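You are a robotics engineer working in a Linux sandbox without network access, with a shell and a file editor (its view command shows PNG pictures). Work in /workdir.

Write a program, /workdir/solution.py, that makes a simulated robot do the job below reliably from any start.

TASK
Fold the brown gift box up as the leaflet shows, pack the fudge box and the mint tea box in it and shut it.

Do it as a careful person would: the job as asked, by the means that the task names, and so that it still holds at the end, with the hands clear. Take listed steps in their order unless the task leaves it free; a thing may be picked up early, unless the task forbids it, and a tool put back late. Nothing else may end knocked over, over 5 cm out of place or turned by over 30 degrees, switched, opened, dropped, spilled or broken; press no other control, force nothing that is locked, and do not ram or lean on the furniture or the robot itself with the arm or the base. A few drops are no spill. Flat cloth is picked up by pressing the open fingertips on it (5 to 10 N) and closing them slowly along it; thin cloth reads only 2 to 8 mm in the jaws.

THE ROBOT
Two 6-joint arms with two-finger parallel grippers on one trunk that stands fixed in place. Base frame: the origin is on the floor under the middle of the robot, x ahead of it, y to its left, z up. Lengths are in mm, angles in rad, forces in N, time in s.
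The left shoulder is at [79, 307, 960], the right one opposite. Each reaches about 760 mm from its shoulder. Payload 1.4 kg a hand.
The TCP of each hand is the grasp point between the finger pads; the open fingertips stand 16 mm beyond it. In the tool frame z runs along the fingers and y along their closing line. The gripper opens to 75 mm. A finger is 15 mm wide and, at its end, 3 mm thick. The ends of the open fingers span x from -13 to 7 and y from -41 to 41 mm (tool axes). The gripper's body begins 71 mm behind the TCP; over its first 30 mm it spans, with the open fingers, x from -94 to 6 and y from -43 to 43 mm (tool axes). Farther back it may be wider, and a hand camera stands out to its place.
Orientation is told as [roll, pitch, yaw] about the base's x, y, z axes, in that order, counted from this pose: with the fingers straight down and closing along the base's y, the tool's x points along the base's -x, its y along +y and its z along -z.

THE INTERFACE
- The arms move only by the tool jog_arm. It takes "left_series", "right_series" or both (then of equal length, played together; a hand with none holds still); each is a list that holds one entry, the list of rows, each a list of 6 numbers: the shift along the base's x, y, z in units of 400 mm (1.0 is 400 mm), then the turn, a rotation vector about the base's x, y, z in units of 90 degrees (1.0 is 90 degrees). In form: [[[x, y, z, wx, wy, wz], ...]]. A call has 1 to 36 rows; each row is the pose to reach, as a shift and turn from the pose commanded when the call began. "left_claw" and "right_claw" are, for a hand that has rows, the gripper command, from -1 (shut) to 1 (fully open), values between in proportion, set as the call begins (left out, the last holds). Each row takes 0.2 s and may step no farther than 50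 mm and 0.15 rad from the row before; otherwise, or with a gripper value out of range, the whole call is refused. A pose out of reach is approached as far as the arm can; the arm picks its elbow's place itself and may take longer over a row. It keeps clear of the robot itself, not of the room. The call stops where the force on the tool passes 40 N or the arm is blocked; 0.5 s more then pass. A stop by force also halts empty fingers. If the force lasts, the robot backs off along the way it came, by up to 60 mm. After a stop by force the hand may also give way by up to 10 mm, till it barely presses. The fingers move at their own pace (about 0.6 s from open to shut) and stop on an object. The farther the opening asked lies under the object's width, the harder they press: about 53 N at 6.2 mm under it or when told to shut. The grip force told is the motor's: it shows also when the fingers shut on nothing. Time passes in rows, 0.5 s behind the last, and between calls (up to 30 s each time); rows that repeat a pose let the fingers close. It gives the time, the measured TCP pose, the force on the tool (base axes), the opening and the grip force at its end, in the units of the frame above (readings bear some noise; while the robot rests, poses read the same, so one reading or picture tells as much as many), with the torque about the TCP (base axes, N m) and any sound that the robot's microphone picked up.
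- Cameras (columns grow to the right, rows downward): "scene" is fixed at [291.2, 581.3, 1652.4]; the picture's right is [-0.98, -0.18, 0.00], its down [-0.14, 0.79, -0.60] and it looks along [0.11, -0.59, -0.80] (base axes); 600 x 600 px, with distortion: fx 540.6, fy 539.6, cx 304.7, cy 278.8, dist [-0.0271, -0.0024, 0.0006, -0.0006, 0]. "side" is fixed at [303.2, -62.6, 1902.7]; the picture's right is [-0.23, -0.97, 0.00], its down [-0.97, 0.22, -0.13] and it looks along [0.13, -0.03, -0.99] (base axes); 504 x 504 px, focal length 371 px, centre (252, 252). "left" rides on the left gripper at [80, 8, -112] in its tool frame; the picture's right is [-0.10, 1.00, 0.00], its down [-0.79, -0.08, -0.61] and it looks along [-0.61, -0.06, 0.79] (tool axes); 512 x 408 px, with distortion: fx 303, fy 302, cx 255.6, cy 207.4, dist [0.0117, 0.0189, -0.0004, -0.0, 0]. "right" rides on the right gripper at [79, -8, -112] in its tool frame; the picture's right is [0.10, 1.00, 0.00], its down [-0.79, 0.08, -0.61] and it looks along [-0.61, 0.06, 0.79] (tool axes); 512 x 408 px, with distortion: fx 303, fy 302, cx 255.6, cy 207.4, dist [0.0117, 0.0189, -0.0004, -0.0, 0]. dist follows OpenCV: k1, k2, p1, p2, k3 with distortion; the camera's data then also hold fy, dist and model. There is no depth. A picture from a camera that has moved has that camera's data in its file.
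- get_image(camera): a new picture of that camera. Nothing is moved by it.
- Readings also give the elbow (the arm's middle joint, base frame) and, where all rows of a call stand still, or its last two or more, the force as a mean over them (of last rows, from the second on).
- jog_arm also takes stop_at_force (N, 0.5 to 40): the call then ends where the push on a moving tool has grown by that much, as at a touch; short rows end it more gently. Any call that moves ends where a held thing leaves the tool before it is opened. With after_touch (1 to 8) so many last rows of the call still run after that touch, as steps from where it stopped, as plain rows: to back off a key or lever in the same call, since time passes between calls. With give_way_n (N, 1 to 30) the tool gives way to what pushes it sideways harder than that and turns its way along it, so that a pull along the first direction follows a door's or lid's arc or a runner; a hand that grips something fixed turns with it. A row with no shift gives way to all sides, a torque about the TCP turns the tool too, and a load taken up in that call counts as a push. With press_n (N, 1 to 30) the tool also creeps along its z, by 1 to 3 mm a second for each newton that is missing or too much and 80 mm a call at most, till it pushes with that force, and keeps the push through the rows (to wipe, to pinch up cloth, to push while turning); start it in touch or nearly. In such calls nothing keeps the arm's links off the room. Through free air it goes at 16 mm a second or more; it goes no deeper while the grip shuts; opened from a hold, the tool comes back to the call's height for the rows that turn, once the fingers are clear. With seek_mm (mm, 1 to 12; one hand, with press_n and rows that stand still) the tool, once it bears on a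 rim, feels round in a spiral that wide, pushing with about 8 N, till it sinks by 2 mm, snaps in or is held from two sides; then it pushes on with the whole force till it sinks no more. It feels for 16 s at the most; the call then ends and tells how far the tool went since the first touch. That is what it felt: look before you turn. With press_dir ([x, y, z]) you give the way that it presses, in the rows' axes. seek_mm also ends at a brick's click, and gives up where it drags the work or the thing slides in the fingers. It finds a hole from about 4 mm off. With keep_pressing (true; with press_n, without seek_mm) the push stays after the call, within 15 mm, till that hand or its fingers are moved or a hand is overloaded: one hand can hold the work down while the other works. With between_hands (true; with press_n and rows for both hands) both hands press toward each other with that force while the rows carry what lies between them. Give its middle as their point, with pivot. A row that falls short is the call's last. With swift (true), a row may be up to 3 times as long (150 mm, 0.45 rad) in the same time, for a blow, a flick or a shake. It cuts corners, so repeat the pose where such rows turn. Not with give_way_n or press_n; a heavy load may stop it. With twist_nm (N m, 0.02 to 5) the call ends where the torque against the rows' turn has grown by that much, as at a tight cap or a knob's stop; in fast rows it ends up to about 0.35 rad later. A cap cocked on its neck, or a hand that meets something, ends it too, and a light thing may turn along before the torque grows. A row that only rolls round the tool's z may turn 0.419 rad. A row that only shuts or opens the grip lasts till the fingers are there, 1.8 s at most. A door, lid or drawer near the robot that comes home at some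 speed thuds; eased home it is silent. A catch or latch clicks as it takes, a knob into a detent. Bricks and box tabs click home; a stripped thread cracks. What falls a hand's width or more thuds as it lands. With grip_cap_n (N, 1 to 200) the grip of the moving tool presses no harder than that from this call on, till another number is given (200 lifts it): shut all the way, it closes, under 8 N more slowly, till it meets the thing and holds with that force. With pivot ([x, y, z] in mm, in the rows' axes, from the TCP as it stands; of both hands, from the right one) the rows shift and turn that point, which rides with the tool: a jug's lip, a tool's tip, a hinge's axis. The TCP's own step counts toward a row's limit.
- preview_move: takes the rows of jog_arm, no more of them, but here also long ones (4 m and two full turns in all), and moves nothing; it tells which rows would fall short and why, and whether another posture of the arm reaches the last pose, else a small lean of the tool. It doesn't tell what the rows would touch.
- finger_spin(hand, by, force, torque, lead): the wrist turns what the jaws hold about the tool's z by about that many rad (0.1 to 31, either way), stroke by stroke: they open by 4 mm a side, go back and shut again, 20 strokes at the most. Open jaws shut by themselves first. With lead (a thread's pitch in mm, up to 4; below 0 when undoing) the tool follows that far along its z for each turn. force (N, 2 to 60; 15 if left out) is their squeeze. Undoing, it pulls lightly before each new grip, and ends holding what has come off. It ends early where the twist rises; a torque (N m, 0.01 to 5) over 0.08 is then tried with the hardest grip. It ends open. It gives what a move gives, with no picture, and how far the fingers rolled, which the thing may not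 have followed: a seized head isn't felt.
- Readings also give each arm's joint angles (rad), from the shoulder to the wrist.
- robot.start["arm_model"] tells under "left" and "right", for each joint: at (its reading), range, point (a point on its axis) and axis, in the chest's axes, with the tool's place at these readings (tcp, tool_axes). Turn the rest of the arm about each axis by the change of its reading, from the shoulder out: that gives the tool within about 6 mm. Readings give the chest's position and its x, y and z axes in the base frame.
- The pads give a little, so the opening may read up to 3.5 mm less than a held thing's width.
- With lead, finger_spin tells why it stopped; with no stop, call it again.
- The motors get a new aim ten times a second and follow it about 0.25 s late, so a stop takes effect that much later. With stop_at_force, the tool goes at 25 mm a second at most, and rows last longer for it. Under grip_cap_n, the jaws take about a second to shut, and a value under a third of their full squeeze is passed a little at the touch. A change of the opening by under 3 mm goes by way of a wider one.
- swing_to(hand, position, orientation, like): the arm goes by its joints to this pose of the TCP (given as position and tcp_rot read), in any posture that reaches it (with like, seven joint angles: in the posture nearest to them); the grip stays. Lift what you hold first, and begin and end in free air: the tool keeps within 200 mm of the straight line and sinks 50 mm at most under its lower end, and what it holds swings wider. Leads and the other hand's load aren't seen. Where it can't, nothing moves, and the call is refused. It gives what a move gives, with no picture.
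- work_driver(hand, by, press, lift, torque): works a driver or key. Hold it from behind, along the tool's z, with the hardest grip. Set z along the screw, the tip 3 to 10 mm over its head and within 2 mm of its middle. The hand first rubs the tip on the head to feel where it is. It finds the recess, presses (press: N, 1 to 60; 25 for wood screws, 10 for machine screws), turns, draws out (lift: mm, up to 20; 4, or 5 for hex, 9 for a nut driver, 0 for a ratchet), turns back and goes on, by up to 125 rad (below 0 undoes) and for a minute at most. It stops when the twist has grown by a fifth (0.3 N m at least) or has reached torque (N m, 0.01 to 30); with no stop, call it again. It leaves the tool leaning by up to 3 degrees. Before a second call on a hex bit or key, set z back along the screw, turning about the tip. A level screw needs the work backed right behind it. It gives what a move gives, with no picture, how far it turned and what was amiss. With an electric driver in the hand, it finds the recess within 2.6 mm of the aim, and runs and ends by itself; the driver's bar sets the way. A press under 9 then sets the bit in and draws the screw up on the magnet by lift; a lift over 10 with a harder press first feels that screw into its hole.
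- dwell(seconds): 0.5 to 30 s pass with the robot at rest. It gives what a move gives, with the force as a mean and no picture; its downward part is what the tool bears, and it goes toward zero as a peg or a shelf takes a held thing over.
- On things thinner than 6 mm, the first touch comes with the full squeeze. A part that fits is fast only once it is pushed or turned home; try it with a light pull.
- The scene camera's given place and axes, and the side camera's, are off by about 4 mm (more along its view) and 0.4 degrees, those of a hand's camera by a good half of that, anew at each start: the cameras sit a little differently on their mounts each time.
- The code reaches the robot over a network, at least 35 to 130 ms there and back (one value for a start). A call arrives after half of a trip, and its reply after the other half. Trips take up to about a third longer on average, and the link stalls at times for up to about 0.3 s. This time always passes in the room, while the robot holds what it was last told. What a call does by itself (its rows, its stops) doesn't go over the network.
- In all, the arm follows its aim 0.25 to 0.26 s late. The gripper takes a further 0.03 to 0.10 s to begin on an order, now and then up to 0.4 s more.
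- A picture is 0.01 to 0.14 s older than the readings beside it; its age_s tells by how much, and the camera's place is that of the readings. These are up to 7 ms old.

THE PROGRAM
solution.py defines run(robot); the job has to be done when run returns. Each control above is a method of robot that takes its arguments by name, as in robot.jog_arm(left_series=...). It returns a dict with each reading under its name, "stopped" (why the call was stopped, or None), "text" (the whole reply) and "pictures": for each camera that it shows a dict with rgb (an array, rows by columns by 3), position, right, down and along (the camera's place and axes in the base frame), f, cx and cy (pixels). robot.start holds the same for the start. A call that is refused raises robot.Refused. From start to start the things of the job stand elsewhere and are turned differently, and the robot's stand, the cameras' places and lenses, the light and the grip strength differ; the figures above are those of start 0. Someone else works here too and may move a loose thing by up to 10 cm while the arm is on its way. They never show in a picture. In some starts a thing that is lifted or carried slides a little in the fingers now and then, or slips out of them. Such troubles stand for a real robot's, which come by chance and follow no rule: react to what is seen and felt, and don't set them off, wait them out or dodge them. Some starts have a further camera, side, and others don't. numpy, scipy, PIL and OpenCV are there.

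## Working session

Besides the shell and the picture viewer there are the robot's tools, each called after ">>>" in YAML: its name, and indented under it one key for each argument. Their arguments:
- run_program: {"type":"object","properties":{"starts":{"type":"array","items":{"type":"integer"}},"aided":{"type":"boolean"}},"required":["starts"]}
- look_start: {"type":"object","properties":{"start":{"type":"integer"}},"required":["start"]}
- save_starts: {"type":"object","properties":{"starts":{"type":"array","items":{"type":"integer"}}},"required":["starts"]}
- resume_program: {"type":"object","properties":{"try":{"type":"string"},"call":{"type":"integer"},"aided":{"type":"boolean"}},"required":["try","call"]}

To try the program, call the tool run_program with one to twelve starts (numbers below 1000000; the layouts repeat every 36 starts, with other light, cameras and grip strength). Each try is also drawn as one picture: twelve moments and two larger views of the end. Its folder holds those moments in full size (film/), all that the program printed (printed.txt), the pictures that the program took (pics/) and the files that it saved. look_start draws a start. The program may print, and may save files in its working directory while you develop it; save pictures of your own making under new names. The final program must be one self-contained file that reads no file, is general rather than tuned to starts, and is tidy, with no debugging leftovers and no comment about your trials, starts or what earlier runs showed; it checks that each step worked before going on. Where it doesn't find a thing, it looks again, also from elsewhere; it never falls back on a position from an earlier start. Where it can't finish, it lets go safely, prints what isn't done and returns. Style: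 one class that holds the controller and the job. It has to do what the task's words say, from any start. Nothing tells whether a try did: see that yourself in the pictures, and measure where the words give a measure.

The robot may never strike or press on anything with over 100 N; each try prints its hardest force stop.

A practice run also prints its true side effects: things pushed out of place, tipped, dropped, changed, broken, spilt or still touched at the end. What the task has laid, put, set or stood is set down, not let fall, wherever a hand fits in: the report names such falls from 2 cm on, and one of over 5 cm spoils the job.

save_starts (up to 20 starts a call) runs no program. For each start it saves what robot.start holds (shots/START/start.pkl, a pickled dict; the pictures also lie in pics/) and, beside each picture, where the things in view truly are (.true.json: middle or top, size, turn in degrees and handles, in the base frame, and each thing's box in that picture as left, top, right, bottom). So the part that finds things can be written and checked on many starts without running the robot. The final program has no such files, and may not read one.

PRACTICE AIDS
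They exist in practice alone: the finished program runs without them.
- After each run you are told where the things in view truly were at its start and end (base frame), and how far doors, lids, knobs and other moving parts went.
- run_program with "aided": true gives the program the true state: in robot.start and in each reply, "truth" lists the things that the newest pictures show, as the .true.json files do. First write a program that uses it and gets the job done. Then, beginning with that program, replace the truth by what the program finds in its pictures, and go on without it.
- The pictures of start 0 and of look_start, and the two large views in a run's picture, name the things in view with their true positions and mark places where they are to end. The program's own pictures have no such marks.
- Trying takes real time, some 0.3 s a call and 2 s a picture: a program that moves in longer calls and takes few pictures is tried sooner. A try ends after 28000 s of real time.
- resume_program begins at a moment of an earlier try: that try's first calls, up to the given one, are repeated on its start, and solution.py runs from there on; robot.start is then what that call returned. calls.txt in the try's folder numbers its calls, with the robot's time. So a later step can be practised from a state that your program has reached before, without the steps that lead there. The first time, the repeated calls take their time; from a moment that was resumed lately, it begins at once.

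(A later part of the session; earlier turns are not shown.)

```bash
cd /workdir && cp solution.py /tmp/final_099.py && cp -r src /tmp/src_099 && sed -n 1,420p solution.py
```

```text
"""Folds a flat mailer box, packs two small boxes in it and shuts it.

The box's own frame has its origin on the table under the middle of the box's floor, u toward
the lid, v to the left and z up. Lengths are in mm, forces in N, hinge angles in degrees.
"""
import re
from contextlib import suppress
from copy import copy
from types import SimpleNamespace

import cv2
import numpy as np
from scipy.ndimage import map_coordinates
from scipy.spatial.transform import Rotation

HANDS = ('left', 'right')
SIDE = {'left': 1, 'right': -1}
OTHER = {'left': 'right', 'right': 'left'}
TABLE = 740.0
TRUNK = (810.0, 855.0)  # the heights between which the plate under the shoulders lies
FINGERTIP = 16.0
OPEN = 75.0
DOWN = np.array([0.0, 0.0, -1.0])

# The arms: joints in use, their stiffness (N mm / rad), the lag that their friction causes, and
# the play and the share of flex that lie between the motors and the links.
JOINTS = [0, 1, 3, 4, 5, 6]
STIFFNESS = np.array([80e3, 80e3, 80e3, 10e3, 10e3, 10e3])
FRICTION = np.radians([0.4, 1.25, 0.9, 0.8, 0.6, 0.7])
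PLAY = np.radians([0.13, 0.02, 0.02, 0.12, 0.12, 0.25])
FLEX = 0.07
# Spread of what the readings hide: joint offsets, sag, tool turn (degrees), tool and base shift.
HIDDEN = np.array([1, 1, 1, 2, 2, 2, 0.1, 1.5, 1.5, 2.5, 2.5, 0.5, 0.6, 0.6, 0.6, 2.5, 2.5, 2.5, 10, 10, 5])
# A finger's outline in the tool frame, from the fingertip: x, thickness, z.
FINGER = np.array([(7, 3, 0), (-8, 3, 0), (-42, 12, -40), (-66, 17, -57), (-94, 22, -66), (-94, 22, -87),
                   (7, 22, -87)], float)
ROCKED = 14.0  # how far the flat lid's weight tips the floor while only the front wall stands
TUCKED = 68.0  # a lid rests farther down than this only with its flap inside the box
LID_HINGE = np.array([66.3, 0.0, 66.5])
THROAT = np.array([7.0, 0.0, -78.0])  # the bar that spans the fingers' roots
APEX = (5.0, 2.1)  # the corner of a fingertip that its camera sees: x, and y beyond the pad

# Places of the left hand over the table (x, y, height, then out, ahead, yaw as in tool) for the first looks.
SURVEY = [(380, 280, 240, 0, 4, -90), (300, 300, 260, 25, 25, -30), (420, 160, 260, 10, 18, -70)]
PARK = (380, 345, 190, 12, 8, -80)
CALIBRATION = [(300, 200, 230, 20, 10, 0), (300, 130, 130, 0, 25, 0), (340, 150, 130, 35, 0, 0),
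               (330, 170, 150, 45, 20, 20), (390, 250, 120, 55, 10, 0), (370, 130, 150, 10, 10, 50),
               (430, 170, 140, 10, 10, -45), (380, 210, 110, 25, 0, -90), (400, 150, 170, 0, 0, -110),
               (320, 200, 190, 10, 0, -60)]

# Poses of the box (x, y, yaw): while its lid lies flat, while its sides are folded, and while it is shut.
FIRST_PLACES = np.array([(358, 35, 25), (355, 60, 30), (355, 95, 33)], float)
SIDES_PLACE = np.array([415.0, 0.0, 0.0])
LID_PLACE = np.array([400.0, 0.0, 0.0])
# Where the hands come low over the table beside the box: from and to x, from and to y.
LOW_WAYS = [(280, 490, 0, 375), (355, 435, -370, 0), (340, 480, -305, 0)]
# Where a fingertip may press on the blank to slide it.
SPOTS = [(0, 190), (0, -190), (95, 130), (95, -130), (-95, 130), (-95, -130), (190, 115), (190, -115),
         (200, 0), (-90, 0)]
# While a small box is slid: how far the fingertips have gone, how far off they are, their push down and along.
SLIDING = [(20, 70, 0, 0), (0, 10, 0, 0), (0, 0, 6, 0), (10, 0, 6, 2), (110, 0, 6, 2), (110, 0, 0, 0), (110, 70, 0, 0)]
# While the lid is carried down: its tilt, and the push toward its hinge.
CLOSING = [(12, 2.5), (22, 2.5), (32, 2.8), (44, 2.8), (54, 2.5), (62, 2.2), (71, 2.0)]

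CELL = 5.0
MAP_X, MAP_Y = np.meshgrid(np.arange(0, 1050, CELL), np.arange(-700, 700, CELL), indexing='ij')


def vec(*values):
    return np.array(values, float)


def unit(v):
    return np.asarray(v, float) / np.linalg.norm(v)


def expm(w):
    return Rotation.from_rotvec(w).as_matrix()


def logm(matrix):
    return Rotation.from_matrix(matrix).as_rotvec()


def turn(axis, degrees):
    return expm(np.eye(3)['xyz'.index(axis)] * np.radians(degrees))


def cos(degrees):
    return np.cos(np.radians(degrees))


def sin(degrees):
    return np.sin(np.radians(degrees))


def tool(out=0, ahead=0, yaw=0):
    """A left hand's axes: fingers down, turned by yaw, then leaning back and out to its side."""
    return turn('x', -out) @ turn('y', -ahead) @ turn('z', yaw) @ np.diag([-1.0, 1.0, -1.0])


def blank_panels():
    """The blank's panels, parents first: name -> parent, point on the hinge, its axis, outline."""
    def both(half):
        return half + [(u, -v) for u, v in reversed(half)]

    panels = {
        'floor': (None, (64, 0), (0, 1), both([(-64, 103.3), (64, 103.3)])),
        'front wall': ('floor', (-64, 0), (0, 1),
                       both([(-64, 100), (-128.7, 100), (-128.7, 11), (-121, 8), (-117.7, 1)])),
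        'back wall': ('floor', (64, 0), (0, -1), both([(64, 100), (129, 100)])),
        'lid': ('back wall', (129, 0), (0, -1), both([(129, 92), (253.3, 92)])),
        'tuck flap': ('lid', (253.3, 0), (0, -1), both([(253.3, 88), (293, 88), (303, 85.3), (310.3, 78), (313, 68)])),
    }
    ear = [(126, 100), (124, 135), (111, 160), (70, 160), (67, 157), (67, 100)]
    for hand, s in SIDE.items():
        for name, parent, hinge, outline in (
                ('front ear', 'front wall', 99.9, [(-u, v) for u, v in ear]),
                ('back ear', 'back wall', 99.9, ear),
                ('outer wall', 'floor', 103.3, [(-65, 103.3), (-65, 168.3), (65, 168.3), (65, 103.3)]),
                ('wall top', hand + ' outer wall', 168.3, [(-62, 168.3), (-62, 175), (62, 175), (62, 168.3)]),
                ('inner wall', hand + ' wall top', 175,
                 [(-62, 175), (-58, 238), (-46, 238), (-44, 241), (-24, 241), (-22, 238), (22, 238), (24, 241),
                  (44, 241), (46, 238), (58, 238), (62, 175)]),
                ('lid wing', 'lid', 92.1,
                 [(130, 92), (133, 103), (141, 118), (155, 131), (184, 148), (227, 148), (247, 92)])):
            panels[f'{hand} {name}'] = (parent, (0, s * hinge), (s, 0), [(u, s * v) for u, v in outline])
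    return panels


PANELS = blank_panels()
LEAFLET = (420, 193, 275)
ITEMS = {'fudge box': (110, 52, 20), 'mint tea box': (100, 55, 20)}
CORNERS = np.array([(x, y, z) for x in (-0.5, 0.5) for y in (-0.5, 0.5) for z in (0, 1)])


class GiftBoxPacker:
    """Drives the two arms, reads the cameras and does the job step by step."""

    def __init__(self, robot):
        self.robot = robot
        self.troubles = RuntimeError, ValueError, IndexError, cv2.error, robot.Refused
        self.reading = robot.start
        self.fixed = {name: np.zeros(6) for name in robot.start['pictures'] if name not in HANDS}
        self.tones = {}
        self.arms = {}
        for hand in HANDS:
            model, chest = robot.start['arm_model'][hand], np.array(robot.start['chest position'])
            axis = np.array(model['axis'])[JOINTS]
            axes = Rotation.from_matrix(np.array(model['tool_axes']).T).as_matrix()
            self.arms[hand] = SimpleNamespace(
                zero=np.array(model['at'])[JOINTS], limits=np.array(model['range'])[JOINTS],
                point=np.array(model['point'])[JOINTS] + chest, axis=axis / np.linalg.norm(axis, axis=1)[:, None],
                tip=np.array(model['tcp']) + chest + FINGERTIP * axes[:, 2], axes=axes,
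                errors=np.zeros(len(HIDDEN)), doubt=np.diag(HIDDEN ** 2.0), camera_shift=np.zeros(3),
                lag=np.zeros(6), rise=0.0, bears=np.zeros(3))
            self.forget_command(hand)
        self.unsure = False
        self.clicks = 0
        self.box = np.zeros(3)
        self.angles = dict.fromkeys(PANELS, 0.0)
        self.table = None
        self.leaflet = None
        self.items = dict.fromkeys(ITEMS)
        self.load = None
        self.grasps_tried = []

    # ------------------------------------------------------------------ the arms

    def motors(self, hand):
        return np.array(self.reading[hand + '_joint angles'])[JOINTS]

    def joints(self, hand):
        return self.motors(hand) - self.arms[hand].lag

    def gap(self, hand):
        return self.reading[hand + '_finger_gap']

    def forget_command(self, hand, stopped=True):
        """Goes on from where the hand stands. At the start and after a stop the robot's command lies there too."""
        arm = self.arms[hand]
        if stopped:
            axes = Rotation.from_euler('xyz', self.reading[hand + '_tcp_rot']).as_matrix() @ tool()
            arm.sent = np.array(self.reading[hand + '_position']), axes
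        arm.aim, arm.heading, arm.side, arm.push = self.joints(hand), np.zeros(6), np.zeros(6), np.zeros(3)

    def chain(self, hand, q):
        """The fingertip, the tool's axes and the joints' axes and points, as the readings have them."""
        arm = self.arms[hand]
        rotation, shift, axis, point = np.eye(3), np.zeros(3), [], []
        for own_axis, own_point, step in zip(arm.axis, arm.point, expm(arm.axis * (q - arm.zero)[:, None])):
            axis.append(rotation @ own_axis)
            point.append(rotation @ own_point + shift)
            shift = shift + rotation @ (own_point - step @ own_point)
            rotation = rotation @ step
        return rotation @ arm.tip + shift, rotation @ arm.axes, np.array(axis), np.array(point)

    def error_model(self, hand, q):
        """Also the Jacobian, and how each hidden error shifts and turns the fingertip."""
        tip, axes, axis, point = self.chain(hand, q)
        jacobian = np.r_[np.cross(axis, tip - point).T, axis.T]
        load = np.cross(axis, tip + axes @ vec(-44, 0, -126) - point)[:, 2] / 300
        none, degree = np.zeros((3, 3)), np.radians(1)
        effect = np.c_[degree * jacobian, degree * jacobian * load, np.r_[none, degree * axes], np.r_[axes, none],
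                       np.r_[np.eye(3), none]]
        return tip, axes, jacobian, effect

    def true_pose(self, hand, q=None):
        tip, axes, jacobian, effect = self.error_model(hand, self.joints(hand) if q is None else q)
        error = effect @ self.arms[hand].errors
        return tip + error[:3], expm(error[3:]) @ axes, jacobian

    def solve(self, hand, tip, axes, q):
        """Joint angles near q that bring the true fingertip to this pose, or None."""
        scale = vec(300, 300, 300, 1, 1, 1)
        for _ in range(60):
            now, now_axes, jacobian = self.true_pose(hand, q)
            miss = np.r_[tip - now, logm(axes @ now_axes.T)] / scale
            if np.abs(miss).max() < 4e-4:
                limits = self.arms[hand].limits
                return q if min((q - limits[:, 0]).min(), (limits[:, 1] - q).min()) > 0.025 else None
            jacobian = jacobian / scale[:, None]
            step = jacobian.T @ np.linalg.solve(jacobian @ jacobian.T + 1e-4 * np.eye(6), miss)
            q = q + step * min(1, 0.4 / np.abs(step).max())
        return None

    def posture(self, hand, tip, axes):
        """Joint angles for a pose, with the elbow up, whatever the arm's present ones are."""
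        arm = self.arms[hand]
        wrist = tip + axes @ vec(-44, 0, -182) - arm.point[0]
        bearing = np.arctan2(wrist[1], wrist[0]) * np.sign(arm.axis[0, 2])
        for roll in (0, -1.3, 1.3):
            q = self.solve(hand, tip, axes, vec(bearing, 0.6, 1.6, 0.6, 1.57, roll))
            if q is not None:
                return q
        return None

    def reach(self, hand, tip, axes, q=None):
        """Joint angles for a pose, near q if given. Where the wrist would pass its limit, the hand leans a little."""
        for lean in (0, -2, 2, -4, 4, -6, 6, -9, 9):
            leaning = turn('y', lean) @ axes
            found = self.posture(hand, tip, leaning) if q is None else self.solve(hand, tip, leaning, q)
            if found is not None:
                return found
        raise RuntimeError(f'the {hand} arm cannot reach {tip.round()}')

    def move(self, ways, step=30.0, gaps=None, rest=0, **options):
        """Takes each hand along its way: poses of (fingertip, axes, push that it exerts there).

        A hand that holds the box down meanwhile leans against the other hand's sideways push.
        """
        ways = {hand: way if isinstance(way, list) else [way] for hand, way in ways.items()}
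        last = {hand: self.true_pose(hand, self.arms[hand].aim)[:2] + (self.arms[hand].push,) for hand in ways}
        paths = {hand: [] for hand in ways}
        for i in range(max(map(len, ways.values()))):
            goal = {hand: way[min(i, len(way) - 1)] for hand, way in ways.items()}
            change = {hand: (goal[hand][0] - tip, logm(goal[hand][1] @ axes.T), goal[hand][2] - push)
                      for hand, (tip, axes, push) in last.items()}
            count = max(int(np.linalg.norm(part) / size + 0.95) for parts in change.values()
                        for part, size in zip(parts, (step, min(0.12, step / 100), 4))) or 1
            for hand, (tip, axes, push) in last.items():
                shift, spin, more = change[hand]
                for share in np.arange(1, count + 1) / count:
                    q = self.reach(hand, tip + share * shift, expm(share * spin) @ axes,
                                   paths[hand][-1][0] if paths[hand] else self.arms[hand].aim)
                    paths[hand].append((q, push + share * more))
            last = goal
        for hand in list(paths):
            holder = self.arms[OTHER[hand]]
            if OTHER[hand] not in paths and holder.push[2] < -10:
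                paths[OTHER[hand]] = [(holder.aim, np.r_[-0.7 * push[:2], holder.push[2]]) for _, push in paths[hand]]
        self.play({hand: path + path[-1:] * rest for hand, path in paths.items()}, gaps, **options)

    def swing(self, goals, gaps=None):
        """Takes each hand to its pose through free air, by its joints."""
        ends = {hand: self.reach(hand, *goal[:2]) for hand, goal in goals.items()}
        count = int(max(np.abs(q - self.arms[hand].aim).max() for hand, q in ends.items()) / 0.1) + 2
        shares = (1 - np.cos(np.linspace(0, np.pi, count + 1)[1:])) / 2
        self.play({hand: [(self.arms[hand].aim + share * (q - self.arms[hand].aim), np.zeros(3)) for share in shares]
                   for hand, q in ends.items()}, gaps)

    def grip(self, gaps, rows=3, **options):
        self.play({hand: [(self.arms[hand].aim, self.arms[hand].push)] * rows for hand in gaps}, gaps, **options)

    def wait(self, seconds):
        self.reading = self.robot.dwell(seconds=seconds)

    def renew_command(self):
        """After a stop the commanded poses are unsure: commands both hands, in free air, to where they are."""
        for hand in HANDS if self.unsure else ():
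            self.forget_command(hand)
            self.reading = self.robot.swing_to(
                hand=hand, position=list(self.reading[hand + '_position']),
                orientation=list(self.reading[hand + '_tcp_rot']), like=list(self.reading[hand + '_joint angles']))
        self.unsure = False

    def row(self, hand, place, axes):
        """A pose of the TCP as the robot takes it: a shift and a turn from the pose commanded last."""
        sent = self.arms[hand].sent
        return np.r_[(place - sent[0]) / 400, logm(axes @ sent[1].T) / (np.pi / 2)].tolist()

    def play(self, paths, gaps=None, slips=False, tries=4, **options):
        """Plays joint paths, aiming beyond them by what the joints' friction and the push take away.

        A jolt, or card that slips between the fingers, ends a call; the rest of the paths is then played anew.
        """
        count = len(next(iter(paths.values())))
        poses = {hand: [self.arms[hand].sent] * (count + 1) for hand in HANDS}
        for hand, path in paths.items():
            arm, anchor = self.arms[hand], self.joints(hand)
            for i, (q, push) in enumerate(path):
                moves = np.abs(q - anchor) > np.radians(0.12)
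                arm.heading = np.where(moves, np.sign(q - anchor), arm.heading / 2)
                anchor, arm.side = np.where(moves, q, anchor), np.where(moves, arm.heading, arm.side)
                _, axes, jacobian = self.true_pose(hand, q)
                give = np.r_[push, np.cross(axes @ arm.bears, push)] @ jacobian / STIFFNESS
                arm.lag = arm.side * PLAY + FLEX * give
                tip, axes = self.chain(hand, q + arm.lag + arm.heading * FRICTION + give)[:2]
                poses[hand][i + 1] = tip - FINGERTIP * axes[:, 2], axes
                arm.aim, arm.push = q, push
        rows, sources = {hand: [] for hand in HANDS}, []
        for i in range(count):
            change = {hand: (way[i + 1][0] - way[i][0], logm(way[i + 1][1] @ way[i][1].T))
                      for hand, way in poses.items()}
            parts = 1 + int(max(max(np.linalg.norm(shift) / 48, np.linalg.norm(spin) / 0.145)
                                for shift, spin in change.values()))
            sources += [i] * parts
            for hand, (shift, spin) in change.items():
                rows[hand] += [(poses[hand][i][0] + share * shift, expm(share * spin) @ poses[hand][i][1])
                               for share in np.arange(1, parts + 1) / parts]
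        for hand, gap in (gaps or {}).items():
            options[hand + '_claw'] = float(np.clip(2 * gap / OPEN - 1, -1, 1))
        for first in range(0, len(sources), 36):
            series = {}
            for hand, arm in self.arms.items():
                batch = rows[hand][first:first + 36]
                series[hand + '_series'] = [[self.row(hand, *pose) for pose in batch]]
                arm.sent = batch[-1]
            self.reading = self.robot.jog_arm(**series, **options)
            self.clicks += self.reading['text'].count('click')
            reason = self.reading['stopped'] or ('out of reach' if 'out of reach' in self.reading['text'] else None)
            if not reason:
                continue
            whole = {hand: paths.get(hand, [(arm.aim, arm.push)] * count) for hand, arm in self.arms.items()}
            for hand in HANDS:
                self.forget_command(hand, bool(self.reading['stopped']))
            self.unsure = True
            if slips and 'left the tool' in reason:
                return
            row = re.search(r'row (\d+).*(left the tool|force on the tool|blocked)', reason)
            done = sources[min(first + int(row[1]), len(sources) - 1)] if row else 0
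            astray = {i: max(np.linalg.norm(self.true_pose(hand)[0] - self.true_pose(hand, path[i][0])[0])
                             for hand, path in whole.items()) for i in range(done, max(done - 4, -1), -1)}
            done = min(astray, key=lambda i: max(astray[i], 30))
            slipped = 'left the tool' in reason
            tries -= not (slipped and done > 1)
            if not row or astray[done] > 55 or not tries or (slipped and self.load):
                raise RuntimeError(f'the arms stopped: {reason}')
            ease = 0.75 if row[2] == 'blocked' else 1.0
            return self.play({hand: [(q, ease * push) for q, push in path[done:]] for hand, path in whole.items()},
                             slips=slips, tries=tries, **options)

    def at(self, hand, tip, axes, push=(0, 0, 0), box=None):
        """A pose that is told in the box's frame for the left hand; the right hand's is its mirror image."""
        x, y, yaw = self.box if box is None else box
        mirror = np.diag([1.0, SIDE[hand], 1.0])
        frame = turn('z', yaw) @ mirror
        return vec(x, y, TABLE + self.arms[hand].rise) + frame @ tip, frame @ axes @ mirror, frame @ push

    def place_of(self, hand):
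        """Where the fingertip is in the box's frame, told as for the left hand."""
        origin, _, _ = self.at(hand, (0, 0, 0), np.eye(3))
        return turn('z', -self.box[2]) @ (self.true_pose(hand)[0] - origin) * vec(1, SIDE[hand], 1)

    # ------------------------------------------------------------------ the cameras

    def look(self, name):
        """A new picture with its camera's true place, and what its colours say about each pixel."""
        picture = self.robot.get_image(camera=name)['pictures'][name]
        axes = Rotation.from_matrix(np.c_[picture['right'], picture['down'], picture['along']]).as_matrix()
        view = SimpleNamespace(
            name=name, position=np.array(picture['position']), axes=axes, centre=vec(picture['cx'], picture['cy']),
            focal=vec(picture['f'], picture.get('fy', picture['f'])), lens=picture.get('dist', np.zeros(5)))
        if name in HANDS:
            view.joints = self.joints(name)
            tip, axes = self.chain(name, self.motors(name))[:2]
            view.tip, view.tool, _ = self.true_pose(name)
            view.position = view.tip + view.tool @ (axes.T @ (view.position - tip) + self.arms[name].camera_shift)
            view.axes = view.tool @ axes.T @ view.axes
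        else:
            view.tip = view.position
            view = self.shifted(view, self.fixed[name])
        smooth = cv2.GaussianBlur(picture['rgb'].astype(np.float32), (0, 0), 0.7)
        red, green, blue = np.log(smooth + 4).transpose(2, 0, 1)
        warm, light, tint = red - blue, (red + green + blue) / 3, green - red
        view.clear = self.clear_of_arms(view, light.shape)
        if name not in self.tones:
            seen = view.clear & self.draw(view, [self.rectangle(300, 750, -450, 450)], light.shape)
            seen &= light > np.percentile(light[seen], 35) if seen.any() else False
            grey = seen & (warm < np.percentile(warm[seen], 15) + 0.15) if seen.any() else view.clear
            self.tones[name] = [np.median(layer[grey]) for layer in (warm, light, tint)]
        warm, view.light, view.tint = (layer - tone for layer, tone in zip((warm, light, tint), self.tones[name]))
        colour, brown = np.clip(view.light + 2.4, 0, 1), np.clip(warm, 0, 1.1)
        view.items = {'fudge box': (-2 * view.tint - brown) * colour > 0.16,
                      'mint tea box': (view.tint + 0.3 * brown) * colour > 0.12}
        view.warm = warm + 0.55 * np.clip(view.light, -0.9, 0)
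        lit = view.clear & (view.light > -1.15)
        view.card = np.clip((view.warm - 0.22) / 0.14, -1, 1) * lit
        return view

    @staticmethod
    def shifted(view, change):
        """The view after its hand, or a fixed camera, has shifted and turned a little."""
        view, spin = copy(view), expm(change[3:])
        view.position = view.tip + change[:3] + spin @ (view.position - view.tip)
        view.axes = spin @ view.axes
        return view

    @staticmethod
    def project(view, points):
```

>>> run_program:
  starts: [109,110,112,114,116,117,120,124,129,136]

```text
start 109: the program ran to its end; ended at 866 s after 567 calls; force stops 0; side effects: none; picture: runs/099_start109/film.png
truly, at the start (base frame, mm): brown gift box middle [330.0, -16.0, 741.0], turned -78.0 degrees; fudge box middle [536.0, 290.0, 750.0], turned -54.0 degrees; brown gift box inside top [334.0, -15.0, 743.0], turned -78.0 degrees; mint tea box middle [236.0, -504.0, 750.0], turned 99.0 degrees; brown gift box left inner wall middle [287.0, 187.0, 741.0], turned to 0.0 degrees (shut 90.0, open 0.0); brown gift box left wall top middle [294.0, 153.0, 741.0], turned to 0.0 degrees (shut 90.0, open 0.0); brown gift box right inner wall middle [373.0, -218.0, 741.0], turned to 0.0 degrees (shut 90.0, open 0.0); brown gift box left back ear middle [397.0, 130.0, 741.0], turned to 0.0 degrees (shut 90.0, open 0.0); brown gift box right front ear middle [263.0, -161.0, 741.0], turned to -0.0 degrees (shut 90.0, open 0.0); brown gift box left outer wall middle [302.0, 117.0, 741.0], turned to 0.0 degrees (shut 90.0, open 0.0); brown gift box right wall top middle [365.0, -184.0, 741.0], turned to 0.0 degrees (shut 90.0, open 0.0); brown gift box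 left lid wing middle [494.0, 138.0, 741.0], turned to 0.0 degrees (shut 90.0, open 0.0); box leaflet middle [639.0, -415.0, 873.0], turned -95.0 degrees; brown gift box right outer wall middle [358.0, -149.0, 741.0], turned to 0.0 degrees (shut 90.0, open 0.0)
truly, at the end (base frame, mm): brown gift box middle [415.0, -7.0, 741.0], turned -91.0 degrees; brown gift box right wall top middle [413.0, -107.0, 807.0], turned to 78.7 degrees (shut 90.0, open 0.0); box leaflet middle [639.0, -415.0, 873.0], turned -95.0 degrees; brown gift box left wall top middle [416.0, 94.0, 807.0], turned to 78.5 degrees (shut 90.0, open 0.0); brown gift box right outer wall middle [413.0, -110.0, 774.0], turned to 89.7 degrees (shut 90.0, open 0.0); brown gift box right front ear middle [376.0, -106.0, 775.0], turned to 89.6 degrees (shut 90.0, open 0.0); brown gift box left outer wall middle [416.0, 97.0, 774.0], turned to 89.7 degrees (shut 90.0, open 0.0); brown gift box left front ear middle [379.0, 94.0, 775.0], turned to 89.6 degrees (shut 90.0, open 0.0); brown gift box right inner wall middle [413.0, -103.0, 776.0], turned to 100.6 degrees (shut 90.0, open 0.0); brown gift box left inner wall middle [416.0, 90.0, 776.0], turned to 100.7 degrees (shut 90.0, open 0.0); brown gift box left lid wing middle [416.0, 83.0, 780.0], turned to 94.9 degrees (shut 90.0, open 0.0); brown gift box lid middle [415.0, -7.0, 804.0], turned to 90.9 degrees (shut 90.0, open 0.0); brown gift box tuck flap middle [353.0, -6.0, 773.0], turned to 88.6 degrees (shut 90.0, open 0.0); brown gift box front wall middle [348.0, -6.0, 774.0], turned to 86.1 degrees (shut 90.0, open 0.0); brown gift box back wall middle [478.0, -8.0, 774.0], turned to 91.2 degrees (shut 90.0, open 0.0)
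truly, parts that move: brown gift box left inner wall turns from 90 (shut) to 0 (open) degrees: 0 at the start, 0 to 130.6 on the way, 100.7 at the end; brown gift box left wall top turns from 90 (shut) to 0 (open) degrees: 0 at the start, -0.2 to 80.2 on the way, 78.5 at the end; brown gift box right inner wall turns from 90 (shut) to 0 (open) degrees: 0 at the start, 0 to 131.4 on the way, 100.6 at the end; brown gift box left back ear turns from 90 (shut) to 0 (open) degrees: 0 at the start, -16.7 to 154.1 on the way, 89.6 at the end; brown gift box right front ear turns from 90 (shut) to 0 (open) degrees: -0 at the start, -27 to 158.6 on the way, 89.6 at the end; brown gift box left outer wall turns from 90 (shut) to 0 (open) degrees: 0 at the start, -0.5 to 90.5 on the way, 89.7 at the end; brown gift box right wall top turns from 90 (shut) to 0 (open) degrees: 0 at the start, -1.1 to 80.9 on the way, 78.7 at the end; brown gift box left lid wing turns from 90 (shut) to 0 (open) degrees: 0 at the start, 0 to 162.1 on the way, 94.9 at the end
The gift box is packed and shut.

start 110: the program ran to its end; ended at 837 s after 567 calls; force stops 0; side effects: none; picture: runs/099_start110/film.png
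truly, at the start (base frame, mm): brown gift box middle [289.0, 25.0, 741.0], turned -86.0 degrees; fudge box middle [356.0, 313.0, 750.0], turned 157.0 degrees; brown gift box inside top [293.0, 25.0, 743.0], turned -86.0 degrees; mint tea box middle [397.0, -330.0, 750.0], turned -53.0 degrees; brown gift box right wall top middle [302.0, -147.0, 741.0], turned to 0.0 degrees (shut 90.0, open 0.0); brown gift box right outer wall middle [299.0, -111.0, 741.0], turned to 0.0 degrees (shut 90.0, open 0.0); brown gift box right inner wall middle [304.0, -182.0, 741.0], turned to 0.0 degrees (shut 90.0, open 0.0); brown gift box right back ear middle [393.0, -96.0, 741.0], turned to 0.0 degrees (shut 90.0, open 0.0); brown gift box right front ear middle [204.0, -111.0, 741.0], turned to -0.0 degrees (shut 90.0, open 0.0); brown gift box left outer wall middle [279.0, 160.0, 741.0], turned to 0.0 degrees (shut 90.0, open 0.0); brown gift box left wall top middle [276.0, 196.0, 741.0], turned to 0.0 degrees (shut 90.0, open 0.0); brown gift box left back ear middle [374.0, 160.0, 741.0], turned to 0.0 degrees (shut 90.0, open 0.0); brown gift box left inner wall middle [273.0, 231.0, 741.0], turned to 0.0 degrees (shut 90.0, open 0.0); brown gift box left front ear middle [184.0, 146.0, 741.0], turned to -0.0 degrees (shut 90.0, open 0.0); brown gift box back wall middle [385.0, 32.0, 741.0], turned to -0.0 degrees (shut 90.0, open 0.0); brown gift box front wall middle [193.0, 17.0, 741.0], turned to 0.0 degrees (shut 90.0, open 0.0)
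truly, at the end (base frame, mm): brown gift box middle [410.0, -5.0, 741.0], turned -89.0 degrees; brown gift box right wall top middle [411.0, -105.0, 807.0], turned to 78.4 degrees (shut 90.0, open 0.0); brown gift box left wall top middle [409.0, 95.0, 807.0], turned to 78.8 degrees (shut 90.0, open 0.0); brown gift box right outer wall middle [411.0, -108.0, 774.0], turned to 89.7 degrees (shut 90.0, open 0.0); brown gift box left outer wall middle [409.0, 99.0, 774.0], turned to 89.7 degrees (shut 90.0, open 0.0); brown gift box right inner wall middle [411.0, -101.0, 776.0], turned to 100.8 degrees (shut 90.0, open 0.0); brown gift box left front ear middle [372.0, 95.0, 774.0], turned to 89.6 degrees (shut 90.0, open 0.0); brown gift box left inner wall middle [409.0, 92.0, 776.0], turned to 100.4 degrees (shut 90.0, open 0.0); brown gift box left lid wing middle [409.0, 83.0, 780.0], turned to 99.9 degrees (shut 90.0, open 0.0); box leaflet middle [700.0, -357.0, 873.0], turned -91.0 degrees; brown gift box lid middle [410.0, -5.0, 804.0], turned to 90.9 degrees (shut 90.0, open 0.0); brown gift box front wall middle [344.0, -6.0, 774.0], turned to 87.2 degrees (shut 90.0, open 0.0); brown gift box tuck flap middle [349.0, -5.0, 773.0], turned to 88.6 degrees (shut 90.0, open 0.0); brown gift box back wall middle [473.0, -4.0, 774.0], turned to 91.2 degrees (shut 90.0, open 0.0)
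truly, parts that move: brown gift box right wall top turns from 90 (shut) to 0 (open) degrees: 0 at the start, -1.2 to 80.2 on the way, 78.4 at the end; brown gift box right outer wall turns from 90 (shut) to 0 (open) degrees: 0 at the start, -0.1 to 91 on the way, 89.7 at the end; brown gift box right inner wall turns from 90 (shut) to 0 (open) degrees: 0 at the start, 0 to 134.7 on the way, 100.8 at the end; brown gift box right back ear turns from 90 (shut) to 0 (open) degrees: 0 at the start, -8.3 to 146.2 on the way, 89.6 at the end; brown gift box right front ear turns from 90 (shut) to 0 (open) degrees: -0 at the start, -20.7 to 162.9 on the way, 89.6 at the end; brown gift box left outer wall turns from 90 (shut) to 0 (open) degrees: 0 at the start, -0.1 to 90.5 on the way, 89.7 at the end; brown gift box left wall top turns from 90 (shut) to 0 (open) degrees: 0 at the start, -1.1 to 80.7 on the way, 78.8 at the end; brown gift box left back ear turns from 90 (shut) to 0 (open) degrees: 0 at the start, -17 to 153.6 on the way, 89.6 at the end
The gift box is packed and shut.

start 112: the program ran to its end; ended at 855 s after 584 calls; force stops 1, the hardest at 40 N; side effects: none; picture: runs/099_start112/film.png
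truly, at the start (base frame, mm): brown gift box middle [419.0, 48.0, 741.0], turned -80.0 degrees; fudge box middle [559.0, 323.0, 750.0], turned 131.0 degrees; brown gift box inside top [423.0, 49.0, 743.0], turned -80.0 degrees; mint tea box middle [538.0, -273.0, 750.0], turned -41.0 degrees; brown gift box right front ear middle [347.0, -95.0, 741.0], turned to -0.0 degrees (shut 90.0, open 0.0); brown gift box right outer wall middle [442.0, -86.0, 741.0], turned to 0.0 degrees (shut 90.0, open 0.0); brown gift box right wall top middle [448.0, -121.0, 741.0], turned to 0.0 degrees (shut 90.0, open 0.0); brown gift box front wall middle [324.0, 32.0, 741.0], turned to 0.0 degrees (shut 90.0, open 0.0); brown gift box right inner wall middle [454.0, -156.0, 741.0], turned to 0.0 degrees (shut 90.0, open 0.0); brown gift box right back ear middle [535.0, -62.0, 741.0], turned to 0.0 degrees (shut 90.0, open 0.0); brown gift box back wall middle [514.0, 65.0, 741.0], turned to -0.0 degrees (shut 90.0, open 0.0); brown gift box left front ear middle [303.0, 159.0, 741.0], turned to -0.0 degrees (shut 90.0, open 0.0); brown gift box left outer wall middle [396.0, 182.0, 741.0], turned to 0.0 degrees (shut 90.0, open 0.0); brown gift box left inner wall middle [383.0, 252.0, 741.0], turned to 0.0 degrees (shut 90.0, open 0.0); brown gift box right lid wing middle [629.0, -33.0, 741.0], turned to 0.0 degrees (shut 90.0, open 0.0); brown gift box left wall top middle [390.0, 218.0, 741.0], turned to 0.0 degrees (shut 90.0, open 0.0)
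truly, at the end (base frame, mm): brown gift box middle [417.0, 6.0, 741.0], turned -90.0 degrees; brown gift box right wall top middle [417.0, -94.0, 807.0], turned to 81.6 degrees (shut 90.0, open 0.0); brown gift box left wall top middle [418.0, 106.0, 807.0], turned to 79.6 degrees (shut 90.0, open 0.0); brown gift box right outer wall middle [417.0, -97.0, 774.0], turned to 89.6 degrees (shut 90.0, open 0.0); brown gift box left outer wall middle [418.0, 110.0, 774.0], turned to 89.7 degrees (shut 90.0, open 0.0); brown gift box right inner wall middle [417.0, -90.0, 775.0], turned to 97.7 degrees (shut 90.0, open 0.0); brown gift box left inner wall middle [418.0, 103.0, 776.0], turned to 99.7 degrees (shut 90.0, open 0.0); brown gift box left lid wing middle [418.0, 97.0, 780.0], turned to 93.7 degrees (shut 90.0, open 0.0); brown gift box lid middle [418.0, 6.0, 804.0], turned to 90.9 degrees (shut 90.0, open 0.0); brown gift box front wall middle [352.0, 7.0, 774.0], turned to 87.9 degrees (shut 90.0, open 0.0); brown gift box tuck flap middle [356.0, 7.0, 773.0], turned to 88.6 degrees (shut 90.0, open 0.0); box leaflet middle [760.0, -314.0, 873.0], turned -90.0 degrees; brown gift box back wall middle [481.0, 6.0, 774.0], turned to 91.2 degrees (shut 90.0, open 0.0)
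truly, parts that move: brown gift box right front ear turns from 90 (shut) to 0 (open) degrees: -0 at the start, -21.3 to 162.8 on the way, 89.6 at the end; brown gift box right outer wall turns from 90 (shut) to 0 (open) degrees: 0 at the start, -0.2 to 90.8 on the way, 89.6 at the end; brown gift box right wall top turns from 90 (shut) to 0 (open) degrees: 0 at the start, -0.2 to 83.6 on the way, 81.6 at the end; brown gift box front wall turns from 90 (shut) to 0 (open) degrees: 0 at the start, 0 to 144.2 on the way, 87.9 at the end; brown gift box right inner wall turns from 90 (shut) to 0 (open) degrees: 0 at the start, 0 to 131.8 on the way, 97.7 at the end; brown gift box right back ear turns from 90 (shut) to 0 (open) degrees: 0 at the start, -20 to 148.3 on the way, 89.6 at the end; brown gift box back wall turns from 90 (shut) to 0 (open) degrees: -0 at the start, -0.1 to 144.8 on the way, 91.2 at the end; brown gift box left front ear turns from 90 (shut) to 0 (open) degrees: -0 at the start, -21.3 to 160.8 on the way, 89.6 at the end
The gift box is packed and shut.

start 114: the program ran to its end; ended at 828 s after 566 calls; force stops 0; side effects: none; picture: runs/099_start114/film.png
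truly, at the start (base frame, mm): brown gift box middle [432.0, 9.0, 741.0], turned -91.0 degrees; fudge box middle [459.0, 365.0, 750.0], turned 72.0 degrees; brown gift box inside top [436.0, 9.0, 743.0], turned -91.0 degrees; mint tea box middle [497.0, -298.0, 750.0], turned 76.0 degrees; brown gift box right inner wall middle [428.0, -198.0, 741.0], turned to 0.0 degrees (shut 90.0, open 0.0); brown gift box right wall top middle [428.0, -163.0, 741.0], turned to 0.0 degrees (shut 90.0, open 0.0); brown gift box right front ear middle [334.0, -118.0, 741.0], turned to -0.0 degrees (shut 90.0, open 0.0); brown gift box left inner wall middle [436.0, 216.0, 741.0], turned to 0.0 degrees (shut 90.0, open 0.0); brown gift box right outer wall middle [429.0, -127.0, 741.0], turned to 0.0 degrees (shut 90.0, open 0.0); brown gift box left wall top middle [435.0, 181.0, 741.0], turned to 0.0 degrees (shut 90.0, open 0.0); brown gift box left front ear middle [339.0, 140.0, 741.0], turned to -0.0 degrees (shut 90.0, open 0.0)
truly, at the end (base frame, mm): brown gift box middle [404.0, -1.0, 741.0], turned -92.0 degrees; brown gift box left wall top middle [407.0, 99.0, 807.0], turned to 80.7 degrees (shut 90.0, open 0.0); brown gift box right wall top middle [400.0, -102.0, 807.0], turned to 78.4 degrees (shut 90.0, open 0.0); brown gift box left front ear middle [370.0, 100.0, 775.0], turned to 89.6 degrees (shut 90.0, open 0.0); brown gift box left outer wall middle [407.0, 102.0, 774.0], turned to 89.6 degrees (shut 90.0, open 0.0); brown gift box right outer wall middle [400.0, -105.0, 774.0], turned to 89.7 degrees (shut 90.0, open 0.0); brown gift box left inner wall middle [407.0, 95.0, 776.0], turned to 98.6 degrees (shut 90.0, open 0.0); brown gift box right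 front ear middle [362.0, -100.0, 775.0], turned to 89.6 degrees (shut 90.0, open 0.0); brown gift box right inner wall middle [400.0, -98.0, 776.0], turned to 100.8 degrees (shut 90.0, open 0.0); brown gift box right lid wing middle [400.0, -91.0, 780.0], turned to 95.1 degrees (shut 90.0, open 0.0); box leaflet middle [729.0, -324.0, 873.0], turned -103.0 degrees; brown gift box lid middle [404.0, -1.0, 804.0], turned to 90.9 degrees (shut 90.0, open 0.0); brown gift box front wall middle [337.0, 1.0, 774.0], turned to 85.7 degrees (shut 90.0, open 0.0); brown gift box tuck flap middle [342.0, 1.0, 773.0], turned to 88.6 degrees (shut 90.0, open 0.0); brown gift box back wall middle [467.0, -4.0, 774.0], turned to 91.2 degrees (shut 90.0, open 0.0)
truly, parts that move: brown gift box right inner wall turns from 90 (shut) to 0 (open) degrees: 0 at the start, 0 to 138.1 on the way, 100.8 at the end; brown gift box right wall top turns from 90 (shut) to 0 (open) degrees: 0 at the start, -1.2 to 80.7 on the way, 78.4 at the end; brown gift box right front ear turns from 90 (shut) to 0 (open) degrees: -0 at the start, -26.1 to 159.7 on the way, 89.6 at the end; brown gift box left inner wall turns from 90 (shut) to 0 (open) degrees: 0 at the start, 0 to 133.6 on the way, 98.6 at the end; brown gift box right outer wall turns from 90 (shut) to 0 (open) degrees: 0 at the start, -0.1 to 90.9 on the way, 89.7 at the end; brown gift box left wall top turns from 90 (shut) to 0 (open) degrees: 0 at the start, -1 to 82.5 on the way, 80.7 at the end; brown gift box left front ear turns from 90 (shut) to 0 (open) degrees: -0 at the start, -26.1 to 160.7 on the way, 89.6 at the end; brown gift box left outer wall turns from 90 (shut) to 0 (open) degrees: 0 at the start, -0.1 to 90.5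 on the way, 89.6 at the end
The gift box is packed and shut.

start 116: the program ran to its end; ended at 814 s after 557 calls; force stops 0; side effects: none; picture: runs/099_start116/film.png
truly, at the start (base frame, mm): brown gift box middle [397.0, 16.0, 741.0], turned -81.0 degrees; fudge box middle [410.0, 416.0, 750.0], turned 5.0 degrees; brown gift box inside top [401.0, 16.0, 743.0], turned -81.0 degrees; mint tea box middle [451.0, -321.0, 750.0], turned 7.0 degrees; brown gift box right front ear middle [322.0, -126.0, 741.0], turned to -0.0 degrees (shut 90.0, open 0.0); brown gift box front wall middle [302.0, 2.0, 741.0], turned to 0.0 degrees (shut 90.0, open 0.0); brown gift box right outer wall middle [417.0, -119.0, 741.0], turned to 0.0 degrees (shut 90.0, open 0.0); brown gift box right wall top middle [423.0, -154.0, 741.0], turned to 0.0 degrees (shut 90.0, open 0.0); brown gift box right inner wall middle [428.0, -189.0, 741.0], turned to 0.0 degrees (shut 90.0, open 0.0); brown gift box left front ear middle [284.0, 129.0, 741.0], turned to -0.0 degrees (shut 90.0, open 0.0); brown gift box left outer wall middle [377.0, 150.0, 741.0], turned to 0.0 degrees (shut 90.0, open 0.0); brown gift box left wall top middle [371.0, 186.0, 741.0], turned to 0.0 degrees (shut 90.0, open 0.0); brown gift box right back ear middle [510.0, -97.0, 741.0], turned to 0.0 degrees (shut 90.0, open 0.0); brown gift box left inner wall middle [366.0, 221.0, 741.0], turned to 0.0 degrees (shut 90.0, open 0.0); brown gift box back wall middle [492.0, 30.0, 741.0], turned to -0.0 degrees (shut 90.0, open 0.0); brown gift box left back ear middle [472.0, 157.0, 741.0], turned to 0.0 degrees (shut 90.0, open 0.0)
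truly, at the end (base frame, mm): brown gift box middle [388.0, 3.0, 741.0], turned -96.0 degrees; brown gift box left wall top middle [399.0, 102.0, 807.0], turned to 79.3 degrees (shut 90.0, open 0.0); brown gift box right wall top middle [377.0, -97.0, 807.0], turned to 82.2 degrees (shut 90.0, open 0.0); brown gift box left outer wall middle [399.0, 106.0, 774.0], turned to 89.7 degrees (shut 90.0, open 0.0); brown gift box left inner wall middle [398.0, 99.0, 776.0], turned to 99.9 degrees (shut 90.0, open 0.0); brown gift box right outer wall middle [376.0, -100.0, 774.0], turned to 89.6 degrees (shut 90.0, open 0.0); brown gift box right inner wall middle [377.0, -93.0, 775.0], turned to 97.1 degrees (shut 90.0, open 0.0); brown gift box lid middle [388.0, 3.0, 804.0], turned to 90.9 degrees (shut 90.0, open 0.0); brown gift box front wall middle [322.0, 10.0, 774.0], turned to 87.1 degrees (shut 90.0, open 0.0); brown gift box tuck flap middle [327.0, 10.0, 773.0], turned to 88.6 degrees (shut 90.0, open 0.0); box leaflet middle [743.0, -295.0, 873.0], turned -92.0 degrees; brown gift box back wall middle [451.0, -4.0, 774.0], turned to 91.2 degrees (shut 90.0, open 0.0)
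truly, parts that move: brown gift box right front ear turns from 90 (shut) to 0 (open) degrees: -0 at the start, -26.2 to 160 on the way, 89.6 at the end; brown gift box front wall turns from 90 (shut) to 0 (open) degrees: 0 at the start, 0 to 145.9 on the way, 87.1 at the end; brown gift box right outer wall turns from 90 (shut) to 0 (open) degrees: 0 at the start, -0.1 to 90.6 on the way, 89.6 at the end; brown gift box right wall top turns from 90 (shut) to 0 (open) degrees: 0 at the start, -1.2 to 84.7 on the way, 82.2 at the end; brown gift box right inner wall turns from 90 (shut) to 0 (open) degrees: 0 at the start, 0 to 131.6 on the way, 97.1 at the end; brown gift box left front ear turns from 90 (shut) to 0 (open) degrees: -0 at the start, -26.2 to 163.8 on the way, 89.6 at the end; brown gift box left outer wall turns from 90 (shut) to 0 (open) degrees: 0 at the start, -0.9 to 90.5 on the way, 89.7 at the end; brown gift box left wall top turns from 90 (shut) to 0 (open) degrees: 0 at the start, -0.2 to 81 on the way, 79.3 at the end
The gift box is packed and shut.

start 117: the program ran to its end; ended at 879 s after 588 calls; force stops 0; side effects: none; picture: runs/099_start117/film.png
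truly, at the start (base frame, mm): brown gift box middle [396.0, -5.0, 741.0], turned -76.0 degrees; fudge box middle [533.0, 368.0, 750.0], turned -9.0 degrees; brown gift box inside top [400.0, -4.0, 743.0], turned -76.0 degrees; mint tea box middle [417.0, -338.0, 750.0], turned 159.0 degrees; brown gift box right front ear middle [334.0, -153.0, 741.0], turned to -0.0 degrees (shut 90.0, open 0.0); brown gift box front wall middle [302.0, -28.0, 741.0], turned to 0.0 degrees (shut 90.0, open 0.0); brown gift box right outer wall middle [428.0, -137.0, 741.0], turned to 0.0 degrees (shut 90.0, open 0.0); brown gift box right wall top middle [437.0, -172.0, 741.0], turned to 0.0 degrees (shut 90.0, open 0.0); brown gift box right inner wall middle [445.0, -206.0, 741.0], turned to 0.0 degrees (shut 90.0, open 0.0); brown gift box right back ear middle [519.0, -107.0, 741.0], turned to 0.0 degrees (shut 90.0, open 0.0); brown gift box left front ear middle [273.0, 97.0, 741.0], turned to -0.0 degrees (shut 90.0, open 0.0); brown gift box back wall middle [490.0, 18.0, 741.0], turned to -0.0 degrees (shut 90.0, open 0.0); brown gift box left outer wall middle [363.0, 127.0, 741.0], turned to 0.0 degrees (shut 90.0, open 0.0); brown gift box left inner wall middle [346.0, 196.0, 741.0], turned to 0.0 degrees (shut 90.0, open 0.0); brown gift box left wall top middle [355.0, 162.0, 741.0], turned to 0.0 degrees (shut 90.0, open 0.0); brown gift box left back ear middle [458.0, 142.0, 741.0], turned to 0.0 degrees (shut 90.0, open 0.0)
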